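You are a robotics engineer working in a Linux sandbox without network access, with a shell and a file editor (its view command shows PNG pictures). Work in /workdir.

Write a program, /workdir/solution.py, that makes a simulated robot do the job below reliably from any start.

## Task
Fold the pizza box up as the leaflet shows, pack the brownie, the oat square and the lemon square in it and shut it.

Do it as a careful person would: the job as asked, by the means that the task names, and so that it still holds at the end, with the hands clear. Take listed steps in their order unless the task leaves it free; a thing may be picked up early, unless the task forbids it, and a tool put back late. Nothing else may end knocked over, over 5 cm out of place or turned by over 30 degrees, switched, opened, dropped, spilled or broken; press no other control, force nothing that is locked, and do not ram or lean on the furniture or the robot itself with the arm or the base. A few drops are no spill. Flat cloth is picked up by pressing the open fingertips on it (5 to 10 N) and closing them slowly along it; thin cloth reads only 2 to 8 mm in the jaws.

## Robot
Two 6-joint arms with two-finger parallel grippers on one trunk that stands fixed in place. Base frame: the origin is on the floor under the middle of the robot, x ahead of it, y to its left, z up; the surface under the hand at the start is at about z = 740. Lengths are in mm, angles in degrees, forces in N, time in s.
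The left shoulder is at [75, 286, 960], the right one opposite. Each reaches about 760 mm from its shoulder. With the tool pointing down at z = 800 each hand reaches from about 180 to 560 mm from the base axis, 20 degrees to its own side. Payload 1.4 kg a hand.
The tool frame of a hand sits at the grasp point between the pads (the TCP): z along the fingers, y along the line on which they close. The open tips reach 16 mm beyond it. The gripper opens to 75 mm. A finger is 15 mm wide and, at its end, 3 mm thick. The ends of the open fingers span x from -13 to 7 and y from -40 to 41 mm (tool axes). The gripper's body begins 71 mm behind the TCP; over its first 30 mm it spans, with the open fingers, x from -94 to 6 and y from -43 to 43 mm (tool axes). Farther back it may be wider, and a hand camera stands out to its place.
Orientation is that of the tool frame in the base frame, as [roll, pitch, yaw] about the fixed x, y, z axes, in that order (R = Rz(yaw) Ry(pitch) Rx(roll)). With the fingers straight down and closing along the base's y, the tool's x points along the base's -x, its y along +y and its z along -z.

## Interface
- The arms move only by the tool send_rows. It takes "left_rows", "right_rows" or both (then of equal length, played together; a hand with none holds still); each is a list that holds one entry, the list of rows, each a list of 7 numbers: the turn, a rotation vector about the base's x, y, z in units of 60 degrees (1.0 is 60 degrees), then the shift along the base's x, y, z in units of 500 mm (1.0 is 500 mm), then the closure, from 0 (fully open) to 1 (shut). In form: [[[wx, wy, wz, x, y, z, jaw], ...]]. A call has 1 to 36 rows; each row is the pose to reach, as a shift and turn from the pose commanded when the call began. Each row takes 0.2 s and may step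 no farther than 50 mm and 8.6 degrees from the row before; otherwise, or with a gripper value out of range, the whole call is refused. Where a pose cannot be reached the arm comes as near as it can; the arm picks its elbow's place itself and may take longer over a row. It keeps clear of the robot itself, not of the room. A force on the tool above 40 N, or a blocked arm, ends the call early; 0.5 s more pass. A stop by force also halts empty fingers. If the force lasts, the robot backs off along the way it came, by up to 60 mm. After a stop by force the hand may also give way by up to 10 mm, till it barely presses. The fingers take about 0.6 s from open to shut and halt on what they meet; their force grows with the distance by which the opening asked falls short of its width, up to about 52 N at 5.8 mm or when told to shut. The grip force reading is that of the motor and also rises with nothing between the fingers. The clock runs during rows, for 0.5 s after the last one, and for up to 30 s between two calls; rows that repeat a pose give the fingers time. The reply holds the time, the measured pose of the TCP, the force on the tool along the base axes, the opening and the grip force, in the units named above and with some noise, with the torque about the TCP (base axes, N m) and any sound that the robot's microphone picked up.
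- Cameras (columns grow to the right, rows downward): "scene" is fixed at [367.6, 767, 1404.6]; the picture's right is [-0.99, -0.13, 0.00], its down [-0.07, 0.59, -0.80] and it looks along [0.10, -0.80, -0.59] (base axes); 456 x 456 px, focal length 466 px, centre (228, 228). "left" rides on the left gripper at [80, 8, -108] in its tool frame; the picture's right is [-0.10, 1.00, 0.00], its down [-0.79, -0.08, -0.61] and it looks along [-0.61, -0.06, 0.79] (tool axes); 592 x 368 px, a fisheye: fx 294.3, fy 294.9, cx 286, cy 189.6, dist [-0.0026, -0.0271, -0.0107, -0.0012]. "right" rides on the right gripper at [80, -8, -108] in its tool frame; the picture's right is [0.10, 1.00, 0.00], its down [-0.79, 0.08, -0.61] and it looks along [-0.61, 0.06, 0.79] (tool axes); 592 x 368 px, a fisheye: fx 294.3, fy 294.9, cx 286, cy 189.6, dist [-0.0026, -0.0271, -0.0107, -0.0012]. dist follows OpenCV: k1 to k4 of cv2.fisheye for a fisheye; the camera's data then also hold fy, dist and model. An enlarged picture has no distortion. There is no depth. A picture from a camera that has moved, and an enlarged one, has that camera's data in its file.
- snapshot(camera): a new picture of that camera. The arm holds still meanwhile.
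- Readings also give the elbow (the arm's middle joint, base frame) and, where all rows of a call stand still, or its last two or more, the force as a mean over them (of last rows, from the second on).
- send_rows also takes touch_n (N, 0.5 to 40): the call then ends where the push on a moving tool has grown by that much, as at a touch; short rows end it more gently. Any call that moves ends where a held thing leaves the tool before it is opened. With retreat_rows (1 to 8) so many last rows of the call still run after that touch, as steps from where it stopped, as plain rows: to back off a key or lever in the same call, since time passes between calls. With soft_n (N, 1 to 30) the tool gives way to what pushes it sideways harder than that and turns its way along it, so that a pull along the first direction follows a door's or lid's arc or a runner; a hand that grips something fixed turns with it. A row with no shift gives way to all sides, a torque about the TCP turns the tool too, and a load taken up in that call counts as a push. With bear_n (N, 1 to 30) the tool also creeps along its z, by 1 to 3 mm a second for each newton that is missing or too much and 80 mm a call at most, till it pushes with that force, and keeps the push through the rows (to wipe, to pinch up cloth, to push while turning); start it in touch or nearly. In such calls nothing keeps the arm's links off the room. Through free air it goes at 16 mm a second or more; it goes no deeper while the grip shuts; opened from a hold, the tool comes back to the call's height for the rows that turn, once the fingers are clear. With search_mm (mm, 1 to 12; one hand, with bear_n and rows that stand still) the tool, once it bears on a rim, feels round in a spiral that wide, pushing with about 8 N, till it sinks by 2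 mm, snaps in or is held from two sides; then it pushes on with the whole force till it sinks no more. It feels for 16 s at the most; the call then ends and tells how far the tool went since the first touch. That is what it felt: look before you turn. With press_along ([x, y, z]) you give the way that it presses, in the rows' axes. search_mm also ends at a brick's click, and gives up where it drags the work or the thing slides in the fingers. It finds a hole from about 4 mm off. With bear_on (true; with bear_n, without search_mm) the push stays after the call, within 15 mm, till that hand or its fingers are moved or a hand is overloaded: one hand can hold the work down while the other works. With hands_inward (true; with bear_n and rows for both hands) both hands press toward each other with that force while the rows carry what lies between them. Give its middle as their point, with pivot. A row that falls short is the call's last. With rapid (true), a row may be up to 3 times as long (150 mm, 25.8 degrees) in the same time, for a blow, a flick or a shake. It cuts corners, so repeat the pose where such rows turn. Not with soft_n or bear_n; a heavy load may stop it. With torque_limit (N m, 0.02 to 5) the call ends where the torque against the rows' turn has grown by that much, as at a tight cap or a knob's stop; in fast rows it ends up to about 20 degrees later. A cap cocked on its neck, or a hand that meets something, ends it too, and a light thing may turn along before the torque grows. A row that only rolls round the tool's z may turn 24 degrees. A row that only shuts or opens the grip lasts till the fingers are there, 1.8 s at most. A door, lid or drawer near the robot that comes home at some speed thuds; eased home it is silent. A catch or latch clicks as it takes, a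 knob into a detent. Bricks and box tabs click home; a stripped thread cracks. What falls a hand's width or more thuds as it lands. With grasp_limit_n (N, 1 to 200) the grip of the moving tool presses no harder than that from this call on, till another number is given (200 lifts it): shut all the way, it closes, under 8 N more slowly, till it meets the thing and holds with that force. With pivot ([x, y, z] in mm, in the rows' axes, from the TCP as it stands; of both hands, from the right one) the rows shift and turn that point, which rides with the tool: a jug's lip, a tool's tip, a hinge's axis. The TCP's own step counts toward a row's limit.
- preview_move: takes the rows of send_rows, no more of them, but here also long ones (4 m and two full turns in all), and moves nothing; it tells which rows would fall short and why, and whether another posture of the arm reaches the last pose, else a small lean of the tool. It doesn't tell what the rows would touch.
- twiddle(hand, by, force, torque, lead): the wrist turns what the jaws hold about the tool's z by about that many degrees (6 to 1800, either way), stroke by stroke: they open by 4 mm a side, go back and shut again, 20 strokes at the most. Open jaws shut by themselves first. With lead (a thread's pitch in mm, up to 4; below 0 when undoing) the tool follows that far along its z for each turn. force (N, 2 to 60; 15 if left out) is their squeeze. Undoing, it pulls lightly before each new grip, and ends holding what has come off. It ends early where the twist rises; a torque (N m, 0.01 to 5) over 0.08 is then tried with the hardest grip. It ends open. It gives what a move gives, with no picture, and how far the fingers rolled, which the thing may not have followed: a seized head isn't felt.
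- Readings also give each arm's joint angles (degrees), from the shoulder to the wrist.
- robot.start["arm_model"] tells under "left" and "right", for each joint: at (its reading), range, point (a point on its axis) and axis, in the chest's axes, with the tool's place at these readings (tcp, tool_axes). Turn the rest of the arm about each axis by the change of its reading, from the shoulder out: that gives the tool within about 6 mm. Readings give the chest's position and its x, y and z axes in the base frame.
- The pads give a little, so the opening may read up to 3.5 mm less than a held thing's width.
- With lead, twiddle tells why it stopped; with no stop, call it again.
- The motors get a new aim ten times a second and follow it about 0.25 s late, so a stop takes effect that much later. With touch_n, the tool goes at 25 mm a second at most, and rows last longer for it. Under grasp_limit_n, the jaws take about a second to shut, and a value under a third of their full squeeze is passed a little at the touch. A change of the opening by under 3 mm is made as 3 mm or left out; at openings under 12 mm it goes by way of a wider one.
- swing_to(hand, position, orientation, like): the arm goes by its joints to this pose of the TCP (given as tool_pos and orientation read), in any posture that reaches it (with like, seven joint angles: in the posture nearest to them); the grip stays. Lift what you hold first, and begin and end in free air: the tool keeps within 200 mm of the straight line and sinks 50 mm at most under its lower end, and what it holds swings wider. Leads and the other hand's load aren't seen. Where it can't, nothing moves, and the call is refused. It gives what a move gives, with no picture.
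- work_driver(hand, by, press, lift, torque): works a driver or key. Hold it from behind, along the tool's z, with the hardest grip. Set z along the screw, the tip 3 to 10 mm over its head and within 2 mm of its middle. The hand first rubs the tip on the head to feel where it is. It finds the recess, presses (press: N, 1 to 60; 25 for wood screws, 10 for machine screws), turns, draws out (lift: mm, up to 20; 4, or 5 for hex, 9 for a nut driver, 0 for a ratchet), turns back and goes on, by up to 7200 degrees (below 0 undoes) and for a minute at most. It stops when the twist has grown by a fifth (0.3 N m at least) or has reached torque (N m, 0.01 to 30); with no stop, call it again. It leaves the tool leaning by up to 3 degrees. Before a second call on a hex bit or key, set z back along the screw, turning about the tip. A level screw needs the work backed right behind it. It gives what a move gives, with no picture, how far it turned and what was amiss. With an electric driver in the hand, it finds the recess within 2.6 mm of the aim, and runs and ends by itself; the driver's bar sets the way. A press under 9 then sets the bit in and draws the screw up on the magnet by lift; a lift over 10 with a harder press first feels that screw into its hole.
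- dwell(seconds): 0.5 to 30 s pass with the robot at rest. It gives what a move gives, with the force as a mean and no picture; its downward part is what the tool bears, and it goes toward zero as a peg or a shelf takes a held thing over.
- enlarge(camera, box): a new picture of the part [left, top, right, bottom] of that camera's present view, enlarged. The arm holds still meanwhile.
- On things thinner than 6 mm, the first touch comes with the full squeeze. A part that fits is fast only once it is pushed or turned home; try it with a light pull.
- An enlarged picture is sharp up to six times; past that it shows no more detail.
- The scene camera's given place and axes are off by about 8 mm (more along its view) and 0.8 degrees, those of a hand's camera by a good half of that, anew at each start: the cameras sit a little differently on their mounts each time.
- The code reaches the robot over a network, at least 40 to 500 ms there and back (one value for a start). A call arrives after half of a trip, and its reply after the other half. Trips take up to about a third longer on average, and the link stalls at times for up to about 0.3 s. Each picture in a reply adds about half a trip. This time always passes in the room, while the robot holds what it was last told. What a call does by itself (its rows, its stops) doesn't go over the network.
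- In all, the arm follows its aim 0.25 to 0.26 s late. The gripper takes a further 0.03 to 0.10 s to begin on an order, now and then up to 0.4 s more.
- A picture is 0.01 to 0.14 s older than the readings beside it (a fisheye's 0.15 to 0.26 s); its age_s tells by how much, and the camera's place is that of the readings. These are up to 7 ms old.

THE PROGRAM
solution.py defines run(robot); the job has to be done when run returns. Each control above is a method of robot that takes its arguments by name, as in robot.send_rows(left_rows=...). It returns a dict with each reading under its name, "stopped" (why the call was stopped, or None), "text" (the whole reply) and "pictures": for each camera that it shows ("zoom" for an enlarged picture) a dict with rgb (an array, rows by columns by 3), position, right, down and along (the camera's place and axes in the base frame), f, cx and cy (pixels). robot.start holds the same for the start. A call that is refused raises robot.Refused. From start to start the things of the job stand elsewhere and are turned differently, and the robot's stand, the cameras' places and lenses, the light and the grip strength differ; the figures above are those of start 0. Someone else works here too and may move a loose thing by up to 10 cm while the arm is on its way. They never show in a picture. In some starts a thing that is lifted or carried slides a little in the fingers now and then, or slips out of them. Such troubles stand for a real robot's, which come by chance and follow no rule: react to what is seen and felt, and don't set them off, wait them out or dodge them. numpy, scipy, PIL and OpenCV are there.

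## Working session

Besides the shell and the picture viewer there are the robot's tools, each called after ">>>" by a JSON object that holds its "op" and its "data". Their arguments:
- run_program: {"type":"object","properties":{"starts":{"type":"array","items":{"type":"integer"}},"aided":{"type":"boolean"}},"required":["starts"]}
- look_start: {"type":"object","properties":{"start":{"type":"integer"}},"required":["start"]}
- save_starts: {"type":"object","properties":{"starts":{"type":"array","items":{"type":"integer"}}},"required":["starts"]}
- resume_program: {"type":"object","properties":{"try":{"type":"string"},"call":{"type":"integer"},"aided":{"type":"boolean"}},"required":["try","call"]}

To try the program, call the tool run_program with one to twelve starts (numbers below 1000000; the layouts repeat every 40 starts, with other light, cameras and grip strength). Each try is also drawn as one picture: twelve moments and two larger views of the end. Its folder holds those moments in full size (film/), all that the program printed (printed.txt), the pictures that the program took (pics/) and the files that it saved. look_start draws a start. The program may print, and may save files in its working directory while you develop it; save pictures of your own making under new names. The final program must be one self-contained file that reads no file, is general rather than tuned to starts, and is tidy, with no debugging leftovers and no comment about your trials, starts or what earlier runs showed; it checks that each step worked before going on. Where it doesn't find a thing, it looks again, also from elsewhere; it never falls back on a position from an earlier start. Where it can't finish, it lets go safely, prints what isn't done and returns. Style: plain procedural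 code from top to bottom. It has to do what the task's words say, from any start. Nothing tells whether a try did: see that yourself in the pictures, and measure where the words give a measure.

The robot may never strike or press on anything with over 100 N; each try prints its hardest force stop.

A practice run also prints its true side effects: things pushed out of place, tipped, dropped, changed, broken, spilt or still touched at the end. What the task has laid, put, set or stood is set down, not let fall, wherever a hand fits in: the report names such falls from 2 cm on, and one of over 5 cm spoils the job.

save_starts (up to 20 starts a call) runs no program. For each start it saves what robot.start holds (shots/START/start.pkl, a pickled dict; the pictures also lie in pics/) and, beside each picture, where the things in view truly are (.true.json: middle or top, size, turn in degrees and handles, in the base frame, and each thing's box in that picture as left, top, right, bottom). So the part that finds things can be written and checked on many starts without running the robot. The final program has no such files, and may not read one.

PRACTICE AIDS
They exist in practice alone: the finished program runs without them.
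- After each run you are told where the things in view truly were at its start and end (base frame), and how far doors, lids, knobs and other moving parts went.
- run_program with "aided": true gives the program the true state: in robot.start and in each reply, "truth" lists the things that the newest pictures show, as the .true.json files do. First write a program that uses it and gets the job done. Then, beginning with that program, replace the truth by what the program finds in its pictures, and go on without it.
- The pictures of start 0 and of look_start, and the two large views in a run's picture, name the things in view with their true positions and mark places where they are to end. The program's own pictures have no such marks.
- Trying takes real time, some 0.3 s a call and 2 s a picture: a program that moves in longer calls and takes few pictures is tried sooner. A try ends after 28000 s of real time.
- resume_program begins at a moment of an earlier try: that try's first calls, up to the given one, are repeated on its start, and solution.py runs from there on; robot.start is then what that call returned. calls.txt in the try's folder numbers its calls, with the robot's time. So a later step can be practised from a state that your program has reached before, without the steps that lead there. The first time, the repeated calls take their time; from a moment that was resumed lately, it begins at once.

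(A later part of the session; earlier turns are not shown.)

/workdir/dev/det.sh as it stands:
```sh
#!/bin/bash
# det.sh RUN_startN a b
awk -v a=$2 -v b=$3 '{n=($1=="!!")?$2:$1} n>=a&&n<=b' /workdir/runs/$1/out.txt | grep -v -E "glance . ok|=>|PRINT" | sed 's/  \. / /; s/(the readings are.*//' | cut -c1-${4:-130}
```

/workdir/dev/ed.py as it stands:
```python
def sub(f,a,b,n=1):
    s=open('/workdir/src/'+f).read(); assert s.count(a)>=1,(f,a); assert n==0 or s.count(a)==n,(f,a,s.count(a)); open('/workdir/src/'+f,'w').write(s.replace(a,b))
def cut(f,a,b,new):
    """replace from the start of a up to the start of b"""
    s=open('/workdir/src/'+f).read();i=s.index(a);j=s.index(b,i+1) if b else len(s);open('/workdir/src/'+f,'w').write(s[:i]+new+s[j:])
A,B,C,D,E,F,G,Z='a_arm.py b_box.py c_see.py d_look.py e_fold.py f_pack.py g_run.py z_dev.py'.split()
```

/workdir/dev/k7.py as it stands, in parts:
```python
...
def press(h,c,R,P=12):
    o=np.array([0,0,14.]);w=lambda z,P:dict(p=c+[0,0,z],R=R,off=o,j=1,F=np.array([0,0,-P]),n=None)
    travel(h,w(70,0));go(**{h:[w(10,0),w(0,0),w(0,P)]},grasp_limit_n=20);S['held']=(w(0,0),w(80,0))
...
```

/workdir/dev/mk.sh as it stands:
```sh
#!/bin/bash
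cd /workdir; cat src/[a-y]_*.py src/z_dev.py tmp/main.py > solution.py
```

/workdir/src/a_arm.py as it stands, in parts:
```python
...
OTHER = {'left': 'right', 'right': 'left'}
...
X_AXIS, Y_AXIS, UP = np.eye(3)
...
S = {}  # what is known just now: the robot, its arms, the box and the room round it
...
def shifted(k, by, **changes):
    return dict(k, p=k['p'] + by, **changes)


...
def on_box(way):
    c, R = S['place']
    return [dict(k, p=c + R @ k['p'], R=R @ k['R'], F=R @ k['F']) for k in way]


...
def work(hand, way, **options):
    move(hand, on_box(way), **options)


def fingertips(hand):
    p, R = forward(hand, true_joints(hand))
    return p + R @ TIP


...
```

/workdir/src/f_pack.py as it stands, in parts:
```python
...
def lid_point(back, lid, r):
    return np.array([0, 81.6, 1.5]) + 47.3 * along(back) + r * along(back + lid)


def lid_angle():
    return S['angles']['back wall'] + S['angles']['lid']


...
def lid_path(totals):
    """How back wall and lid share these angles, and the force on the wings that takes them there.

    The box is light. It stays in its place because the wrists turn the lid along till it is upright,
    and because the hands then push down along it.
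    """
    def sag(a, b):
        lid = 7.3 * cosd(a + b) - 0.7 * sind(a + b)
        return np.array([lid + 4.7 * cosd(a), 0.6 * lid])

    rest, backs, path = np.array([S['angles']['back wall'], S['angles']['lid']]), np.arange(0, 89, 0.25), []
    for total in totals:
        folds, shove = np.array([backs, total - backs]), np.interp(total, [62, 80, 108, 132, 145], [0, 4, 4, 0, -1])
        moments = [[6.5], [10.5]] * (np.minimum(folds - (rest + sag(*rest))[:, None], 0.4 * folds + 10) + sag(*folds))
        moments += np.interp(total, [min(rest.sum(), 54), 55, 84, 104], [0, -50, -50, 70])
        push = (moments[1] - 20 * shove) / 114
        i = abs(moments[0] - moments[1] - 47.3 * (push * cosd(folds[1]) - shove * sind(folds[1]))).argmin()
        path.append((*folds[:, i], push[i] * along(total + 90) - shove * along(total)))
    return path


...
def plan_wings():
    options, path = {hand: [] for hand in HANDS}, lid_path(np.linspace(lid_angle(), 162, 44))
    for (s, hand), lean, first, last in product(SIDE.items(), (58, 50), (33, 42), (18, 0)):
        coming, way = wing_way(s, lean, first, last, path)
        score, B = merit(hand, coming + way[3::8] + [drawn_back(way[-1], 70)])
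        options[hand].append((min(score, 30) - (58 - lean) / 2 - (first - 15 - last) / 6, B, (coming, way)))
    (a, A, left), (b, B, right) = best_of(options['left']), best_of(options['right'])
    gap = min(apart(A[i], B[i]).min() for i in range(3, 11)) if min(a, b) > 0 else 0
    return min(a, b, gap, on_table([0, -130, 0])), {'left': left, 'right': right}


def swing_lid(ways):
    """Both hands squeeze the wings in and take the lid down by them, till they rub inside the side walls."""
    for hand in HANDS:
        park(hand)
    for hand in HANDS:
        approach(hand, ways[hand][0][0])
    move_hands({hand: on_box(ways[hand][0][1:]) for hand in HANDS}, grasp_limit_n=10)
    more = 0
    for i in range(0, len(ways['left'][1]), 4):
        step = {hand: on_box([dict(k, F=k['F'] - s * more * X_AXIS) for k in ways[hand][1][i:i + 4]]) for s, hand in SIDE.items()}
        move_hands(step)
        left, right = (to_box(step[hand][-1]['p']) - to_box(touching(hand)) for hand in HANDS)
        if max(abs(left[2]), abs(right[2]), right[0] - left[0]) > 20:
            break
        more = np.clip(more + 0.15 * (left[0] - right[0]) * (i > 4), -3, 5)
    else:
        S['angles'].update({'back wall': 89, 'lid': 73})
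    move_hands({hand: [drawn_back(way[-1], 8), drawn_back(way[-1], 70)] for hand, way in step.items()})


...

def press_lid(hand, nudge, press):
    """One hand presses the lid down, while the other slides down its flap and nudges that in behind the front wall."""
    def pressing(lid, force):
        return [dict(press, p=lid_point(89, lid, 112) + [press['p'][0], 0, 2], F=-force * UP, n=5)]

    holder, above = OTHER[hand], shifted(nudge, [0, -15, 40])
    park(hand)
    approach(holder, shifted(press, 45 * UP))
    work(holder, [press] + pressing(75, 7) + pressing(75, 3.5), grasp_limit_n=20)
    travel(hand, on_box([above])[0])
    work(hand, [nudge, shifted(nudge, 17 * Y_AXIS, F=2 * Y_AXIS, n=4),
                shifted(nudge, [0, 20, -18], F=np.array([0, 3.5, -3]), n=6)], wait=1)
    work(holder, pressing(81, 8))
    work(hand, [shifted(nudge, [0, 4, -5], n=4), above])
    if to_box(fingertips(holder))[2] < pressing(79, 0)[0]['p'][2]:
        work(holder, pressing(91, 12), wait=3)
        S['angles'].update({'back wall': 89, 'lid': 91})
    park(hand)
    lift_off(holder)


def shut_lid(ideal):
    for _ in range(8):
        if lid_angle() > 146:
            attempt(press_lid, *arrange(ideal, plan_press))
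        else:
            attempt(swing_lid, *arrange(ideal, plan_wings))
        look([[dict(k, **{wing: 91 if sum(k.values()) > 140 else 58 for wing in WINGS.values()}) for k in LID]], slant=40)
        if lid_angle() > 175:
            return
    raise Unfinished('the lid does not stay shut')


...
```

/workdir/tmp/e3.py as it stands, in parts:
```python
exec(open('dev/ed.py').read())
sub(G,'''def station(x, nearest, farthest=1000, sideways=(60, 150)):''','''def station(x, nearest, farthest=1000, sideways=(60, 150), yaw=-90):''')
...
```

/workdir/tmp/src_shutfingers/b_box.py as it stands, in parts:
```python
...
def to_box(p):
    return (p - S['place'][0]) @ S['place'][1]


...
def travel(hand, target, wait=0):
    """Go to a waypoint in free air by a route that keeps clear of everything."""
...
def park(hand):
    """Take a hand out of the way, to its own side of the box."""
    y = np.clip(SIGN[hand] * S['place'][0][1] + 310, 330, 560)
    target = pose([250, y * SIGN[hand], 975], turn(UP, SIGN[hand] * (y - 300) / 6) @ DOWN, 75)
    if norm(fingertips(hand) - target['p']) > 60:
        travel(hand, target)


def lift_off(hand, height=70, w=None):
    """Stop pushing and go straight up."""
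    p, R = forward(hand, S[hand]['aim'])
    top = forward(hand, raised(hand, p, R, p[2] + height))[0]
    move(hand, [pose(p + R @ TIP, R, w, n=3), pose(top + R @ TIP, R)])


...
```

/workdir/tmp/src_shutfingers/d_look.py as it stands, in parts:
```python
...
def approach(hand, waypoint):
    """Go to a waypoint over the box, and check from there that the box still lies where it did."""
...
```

>>> {"op": "resume_program", "data": {"try": "061_start20", "call": 601, "aided": true}}

```text
start 20: the program ran to its end; ended at 1589 s after 62 calls; force stops 0; side effects: none; picture: runs/068_start20/film.png
truly, at the start (base frame, mm): pizza box middle [339.0, 153.0, 741.0], turned -100.0 degrees; brownie middle [657.0, -79.0, 761.0], turned 143.0 degrees; pizza box inside top [340.0, 152.0, 743.0], turned -100.0 degrees; oat square middle [599.0, -147.0, 761.0], turned 133.0 degrees; lemon square middle [540.0, -216.0, 761.0], turned 142.0 degrees; pizza box left side middle [357.0, 251.0, 741.0], turned to -0.0 degrees (shut 90.0, open 0.0); pizza box back wall middle [442.0, 134.0, 741.0], turned to -0.0 degrees (shut 90.0, open 0.0); pizza box right side middle [321.0, 54.0, 741.0], turned to 0.0 degrees (shut 90.0, open 0.0); pizza box left back ear middle [460.0, 232.0, 741.0], turned to 0.0 degrees (shut 90.0, open 0.0); pizza box front wall middle [235.0, 172.0, 741.0], turned to -0.0 degrees (shut 90.0, open 0.0); pizza box right back ear middle [424.0, 35.0, 741.0], turned to 0.0 degrees (shut 90.0, open 0.0); pizza box wall top middle [209.0, 177.0, 741.0], turned to -0.0 degrees (shut 90.0, open 0.0); pizza box left front ear middle [251.0, 271.0, 741.0], turned to -0.0 degrees (shut 90.0, open 0.0); pizza box right front ear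 middle [215.0, 74.0, 741.0], turned to -0.0 degrees (shut 90.0, open 0.0); pizza box inner wall middle [183.0, 182.0, 741.0], turned to -0.0 degrees (shut 90.0, open 0.0); carbon cartridge middle [389.0, 395.0, 790.0], turned -90.0 degrees
truly, at the end (base frame, mm): pizza box middle [369.0, 146.0, 741.0], turned -93.0 degrees; brownie middle [336.0, 146.0, 752.0], turned 177.0 degrees; pizza box lid flap middle [301.0, 150.0, 808.0], turned to 88.6 degrees (shut 90.0, open 0.0); pizza box right lid wing middle [368.0, 73.0, 791.0], turned to 87.1 degrees (shut 90.0, open 0.0); pizza box wall top middle [291.0, 151.0, 789.0], turned to 85.4 degrees (shut 90.0, open 0.0); pizza box lid middle [380.0, 146.0, 807.0], turned to 79.8 degrees (shut 90.0, open 0.0); pizza box right side middle [365.0, 70.0, 765.0], turned to 88.9 degrees (shut 90.0, open 0.0); pizza box inner wall middle [295.0, 151.0, 766.0], turned to 93.7 degrees (shut 90.0, open 0.0); pizza box front wall middle [287.0, 151.0, 765.0], turned to 89.4 degrees (shut 90.0, open 0.0); pizza box left lid wing middle [377.0, 219.0, 791.0], turned to 87.2 degrees (shut 90.0, open 0.0); pizza box back wall middle [452.0, 142.0, 765.0], turned to 85.9 degrees (shut 90.0, open 0.0); pizza box left side middle [374.0, 223.0, 765.0], turned to 89.0 degrees (shut 90.0, open 0.0); blue tray middle [414.0, -488.0, 755.0], turned -90.0 degrees; carbon cartridge middle [389.0, 395.0, 790.0], turned -90.0 degrees; mineral cartridge middle [474.0, 395.0, 790.0], turned -90.0 degrees; serving board middle [599.0, -147.0, 746.0], turned 139.0 degrees
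truly, parts that move: pizza box left side turns from 90 (shut) to 0 (open) degrees: -0 at the start, -0 to 89.2 on the way, 89 at the end; pizza box back wall turns from 90 (shut) to 0 (open) degrees: -0 at the start, -0 to 90.5 on the way, 85.9 at the end; pizza box right side turns from 90 (shut) to 0 (open) degrees: 0 at the start, 0 to 88.9 on the way, 88.9 at the end; pizza box left back ear turns from 90 (shut) to 0 (open) degrees: 0 at the start, 0 to 90 on the way, 89.2 at the end; pizza box front wall turns from 90 (shut) to 0 (open) degrees: -0 at the start, -0 to 90.6 on the way, 89.4 at the end; pizza box right back ear turns from 90 (shut) to 0 (open) degrees: 0 at the start, 0 to 90 on the way, 89.2 at the end; pizza box wall top turns from 90 (shut) to 0 (open) degrees: -0 at the start, -0 to 85.4 on the way, 85.4 at the end; pizza box left front ear turns from 90 (shut) to 0 (open) degrees: -0 at the start, -0 to -0 on the way, -0 at the end
```

```bash
cd /workdir; bash dev/det.sh 068_start20 634 9999 170 | sed -E 's/ w[0-9.]+//g' | head -26
```

```text
!! 634 stopped in row 1 (left hand): the held thing left the tool; the commanded pose is now the measured one
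635  l -72,-32,65 e0,-8,-4 F5,0,-1 r 72,-32,65 e1,-13,-5 F-4,0,-0 | 369,149,-94 
636  l -131,-43,100 e1,-0,-1 F-2,-1,1 r 131,-43,100 e-2,0,1 F3,-1,1 | 370,147,-93 llw87
641 look l q0.82 d-1,-1,-0 bw89/90 l76/74 llw91/87 rlw91/87 | 370,147,-93 
641 planned right score 18 n1 cpu1 t1527 370,146,-94
644  l -14,-25,82 e-2,-1,0 F1,-1,-6 | 370,148,-93 
646  r 10,-68,59 e4,-7,-4 F-1,6,-4 | 370,147,-93 
647  l -14,-28,70 e-1,5,10 F3,-1,-14 | 370,147,-93 
648  r 10,-103,117 e-0,-2,-1 F1,-1,2 | 370,147,-93 
650  l -14,-28,140 e-0,1,-0 F-0,-0,0 | 370,147,-93 
652 look l q0.76 d-2,1,-0 bw90/90 l76/75 llw91/87 rlw91/87 | 370,147,-93 
652 planned right score 17 n1 cpu1 t1558 369,148,-94
655  l -14,-25,82 e-2,-0,0 F1,0,-5 | 370,147,-93 
657  r 10,-68,59 e-1,-3,6 F-2,7,-7 | 370,147,-93 bw86 l80 lf90 wt82
658  l -14,-28,70 e-2,10,10 F4,-2,-15 | 370,147,-93 wt85
659  r 10,-103,117 e0,-1,-2 F1,-1,2 | 370,147,-93 
661  l -14,-28,140 e-1,3,2 F0,-0,-1 | 369,146,-93 
663 look l q0.71 d-2,1,0 bw87/86 l79/80 lf95/89 llw91/87 rlw91/87 | 369,146,-93 iw94
663 end t1589 cpu18 369,146,-93 
```

```bash
cd /workdir; python3 - <<'E'
exec(open('dev/ed.py').read())
cut(F,"def press_lid(","def shut_lid(",'''def press_lid(hand, nudge, press):
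    """One hand presses the lid down, while the other holds its flap in, so that this passes behind the front wall."""
    def pressing(total, force):
        return dict(press, p=lid_point(89, total - 89, 112) + [press['p'][0], 0, 2], F=-force * UP, n=4)

    def down_to(total):
        return to_box(fingertips(holder))[2] < pressing(total, 0)['p'][2]

    holder, above = OTHER[hand], shifted(nudge, [0, -15, 40])
    park(hand)
    approach(holder, shifted(press, 45 * UP))
    work(holder, [press, pressing(lid_angle(), 3.5)], grasp_limit_n=20)
    for force in np.arange(3.5, 14, 1.5):
        if not down_to(160.5):
            work(holder, [pressing(161, force)])
    work(holder, [pressing(max(lid_angle(), 161), 3.5)])
    travel(hand, on_box([above])[0])
    work(hand, [nudge, shifted(nudge, [0, 22, -2], F=np.array([0, 2.5, 1]), n=6)], wait=1)
    for force in (7, 11):
        if not down_to(169):
            work(holder, [pressing(171, force)])
    work(hand, [shifted(nudge, 4 * Y_AXIS, n=4), above])
    if down_to(169):
        work(holder, [dict(pressing(180, 13), n=8)], wait=3)
        S['angles'].update({'back wall': 89, 'lid': 91})
    park(hand)
    lift_off(holder)


''')
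sub(F,"np.linspace(lid_angle(), 162, 44)","np.linspace(lid_angle(), 158.5, 44)")
sub(F,"S['angles'].update({'back wall': 89, 'lid': 73})","S['angles'].update({'back wall': 89, 'lid': 71})")
sub(F,"[0, 4, 4, 0, -1]","[0, 4, 4, 0, 0]")
sub(F,"np.interp(total, [62, 80, 108, 132, 145], [0, 4, 4, 0, 0])","np.interp(total, [62, 80, 108, 132], [0, 4, 4, 0])")
E
bash dev/mk.sh
```

```text
(no output)
```

>>> {"op": "resume_program", "data": {"try": "061_start20", "call": 601, "aided": true}}

```text
start 20: the program ran to its end; ended at 1560 s after 51 calls; force stops 0; side effects: none; picture: runs/069_start20/film.png
truly, at the start (base frame, mm): pizza box middle [339.0, 153.0, 741.0], turned -100.0 degrees; brownie middle [657.0, -79.0, 761.0], turned 143.0 degrees; pizza box inside top [340.0, 152.0, 743.0], turned -100.0 degrees; oat square middle [599.0, -147.0, 761.0], turned 133.0 degrees; lemon square middle [540.0, -216.0, 761.0], turned 142.0 degrees; pizza box left side middle [357.0, 251.0, 741.0], turned to -0.0 degrees (shut 90.0, open 0.0); pizza box back wall middle [442.0, 134.0, 741.0], turned to -0.0 degrees (shut 90.0, open 0.0); pizza box right side middle [321.0, 54.0, 741.0], turned to 0.0 degrees (shut 90.0, open 0.0); pizza box left back ear middle [460.0, 232.0, 741.0], turned to 0.0 degrees (shut 90.0, open 0.0); pizza box front wall middle [235.0, 172.0, 741.0], turned to -0.0 degrees (shut 90.0, open 0.0); pizza box right back ear middle [424.0, 35.0, 741.0], turned to 0.0 degrees (shut 90.0, open 0.0); pizza box wall top middle [209.0, 177.0, 741.0], turned to -0.0 degrees (shut 90.0, open 0.0); pizza box left front ear middle [251.0, 271.0, 741.0], turned to -0.0 degrees (shut 90.0, open 0.0); pizza box right front ear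 middle [215.0, 74.0, 741.0], turned to -0.0 degrees (shut 90.0, open 0.0); pizza box inner wall middle [183.0, 182.0, 741.0], turned to -0.0 degrees (shut 90.0, open 0.0); carbon cartridge middle [389.0, 395.0, 790.0], turned -90.0 degrees
truly, at the end (base frame, mm): pizza box middle [372.0, 150.0, 741.0], turned -88.0 degrees; pizza box inside top [374.0, 150.0, 743.0], turned -88.0 degrees; carbon cartridge middle [389.0, 395.0, 790.0], turned -90.0 degrees; seal ring middle [349.0, 543.0, 762.0], turned -90.0 degrees; seal ring middle [349.0, 635.0, 762.0], turned -90.0 degrees; mineral cartridge middle [474.0, 395.0, 790.0], turned -90.0 degrees; seal board middle [349.0, 635.0, 750.0], turned -90.0 degrees; blue tray middle [414.0, -488.0, 755.0], turned -90.0 degrees; pizza box left side middle [370.0, 227.0, 765.0], turned to 89.4 degrees (shut 90.0, open 0.0); sediment cartridge middle [559.0, 395.0, 790.0], turned -90.0 degrees; pizza box wall top middle [294.0, 148.0, 789.0], turned to 80.3 degrees (shut 90.0, open 0.0); filter base middle [510.0, 635.0, 774.0], turned -90.0 degrees; pizza box inner wall middle [298.0, 148.0, 766.0], turned to 98.7 degrees (shut 90.0, open 0.0); pizza box front wall middle [290.0, 148.0, 765.0], turned to 89.5 degrees (shut 90.0, open 0.0); pizza box lid flap middle [303.0, 148.0, 763.0], turned to 95.4 degrees (shut 90.0, open 0.0); pizza box lid middle [377.0, 150.0, 785.0], turned to 92.0 degrees (shut 90.0, open 0.0)
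truly, parts that move: pizza box left side turns from 90 (shut) to 0 (open) degrees: -0 at the start, -0 to 89.4 on the way, 89.4 at the end; pizza box back wall turns from 90 (shut) to 0 (open) degrees: -0 at the start, -0 to 90.5 on the way, 90.5 at the end; pizza box right side turns from 90 (shut) to 0 (open) degrees: 0 at the start, 0 to 89.4 on the way, 89.4 at the end; pizza box left back ear turns from 90 (shut) to 0 (open) degrees: 0 at the start, 0 to 90 on the way, 90 at the end; pizza box front wall turns from 90 (shut) to 0 (open) degrees: -0 at the start, -0 to 89.5 on the way, 89.5 at the end; pizza box right back ear turns from 90 (shut) to 0 (open) degrees: 0 at the start, 0 to 90 on the way, 90 at the end; pizza box wall top turns from 90 (shut) to 0 (open) degrees: -0 at the start, -0 to 80.3 on the way, 80.3 at the end; pizza box left front ear turns from 90 (shut) to 0 (open) degrees: -0 at the start, -0 to -0 on the way, -0 at the end
```

```bash
cd /workdir; bash dev/det.sh 069_start20 630 9999 170 | sed -E 's/ w[0-9.]+//g' | head -26
```

```text
630  l -72,-0,129 e-1,-1,-0 F5,0,-2 r 72,-0,129 e2,-4,-4 F-4,-2,0 | 363,150,-91 l31 rlw91
631  l -72,-14,112 e0,-6,-3 F8,1,-4 r 72,-14,112 e3,-8,-7 F-5,-0,-1 | 363,150,-91 bw87 llw93 l49
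632  l -72,-24,93 e1,-10,-4 F7,0,-3 r 72,-24,93 e4,-11,-8 F-4,-0,0 | 364,149,-92 l62
633  l -72,-31,72 e0,-7,-4 F4,0,-1 r 72,-31,72 e2,-11,-6 F-4,0,1 | 364,149,-92 llw95 l74 rlw89
634  l -72,-31,72 e0,-7,-4 F5,0,-1 r 72,-31,72 e2,-11,-7 F-4,0,1 | 364,149,-92 
635  l -131,-42,107 e1,-0,-0 F-2,-0,1 r 131,-42,107 e1,-1,-1 F2,-1,0 | 365,149,-91 llw87 rlw87
638 look BAD l q0.47 d11,-1,0 bw86/87 l77/73 llw91/87 rlw91/87 | 365,149,-91 
638 planned right score 23 n1 cpu1 t1521 366,149,-91
641  l -14,-23,89 e-1,-3,-3 F1,-0,-5 | 365,149,-91 l75
642  l -14,-23,87 e-1,-3,-4 F1,-0,-4 | 365,149,-91 bw89
644  r 10,-66,75 e2,4,2 F-1,3,-1 | 372,150,-89 l78 lf98
645  l -14,-28,68 e-3,3,-12 F0,-1,-5 | 372,150,-88 bw90 l88 lf95
646  r 10,-103,117 e1,-1,-2 F1,-2,2 | 372,150,-88 
647  l -14,-30,51 e-3,7,-4 F1,-1,-13 | 372,150,-88 l92
649  l -14,-30,121 e-1,0,-0 F-0,0,1 | 372,150,-88 
651 look l q0.79 d-0,1,0 bw90/90 l89/92 llw91/88 rlw91/88 | 372,150,-88 
652 end t1560 cpu13 372,150,-88 
```

```bash
cd /workdir && wc src/*.py && cat tmp/main.py && cat dev/mk.sh
```

```text
ctx8 (17:45): base error model, wall-clamp drag, plan W written (dev/ed.py = sub/cut helpers for editing src). Run 059 = first whole aided run with W.
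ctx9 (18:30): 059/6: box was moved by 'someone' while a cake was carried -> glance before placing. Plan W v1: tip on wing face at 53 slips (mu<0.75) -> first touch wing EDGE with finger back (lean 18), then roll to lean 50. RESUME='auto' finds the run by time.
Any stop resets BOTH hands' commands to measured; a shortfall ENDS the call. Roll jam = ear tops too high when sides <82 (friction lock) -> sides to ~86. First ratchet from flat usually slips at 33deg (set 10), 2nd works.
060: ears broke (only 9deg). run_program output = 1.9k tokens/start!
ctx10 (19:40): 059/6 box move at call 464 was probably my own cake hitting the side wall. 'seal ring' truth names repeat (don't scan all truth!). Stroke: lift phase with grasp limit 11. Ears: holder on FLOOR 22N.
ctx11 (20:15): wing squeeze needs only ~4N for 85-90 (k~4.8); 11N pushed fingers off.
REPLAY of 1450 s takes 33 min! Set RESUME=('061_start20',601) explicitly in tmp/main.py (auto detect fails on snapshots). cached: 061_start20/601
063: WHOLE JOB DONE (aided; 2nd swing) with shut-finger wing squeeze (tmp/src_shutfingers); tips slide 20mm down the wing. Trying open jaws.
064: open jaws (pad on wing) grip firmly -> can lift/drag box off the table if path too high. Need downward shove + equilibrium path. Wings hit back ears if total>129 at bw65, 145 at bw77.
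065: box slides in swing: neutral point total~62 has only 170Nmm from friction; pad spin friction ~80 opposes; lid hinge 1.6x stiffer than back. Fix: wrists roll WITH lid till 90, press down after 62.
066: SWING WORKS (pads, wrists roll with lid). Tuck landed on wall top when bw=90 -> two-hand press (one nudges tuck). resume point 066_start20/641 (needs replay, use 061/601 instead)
  333  2068 14317 src/a_arm.py
  260  1606 11596 src/b_box.py
  256  1828 13013 src/c_see.py
  163   977  8102 src/d_look.py
  453  3285 22184 src/e_fold.py
  307  1974 14217 src/f_pack.py
   47   208  1845 src/g_run.py
  153   575  8373 src/z_dev.py
 1972 12521 93647 total
LAST=7;TMAX=1560;RESUME=('061_start20',601)
#!/bin/bash
cd /workdir; cat src/[a-y]_*.py src/z_dev.py tmp/main.py > solution.py
```

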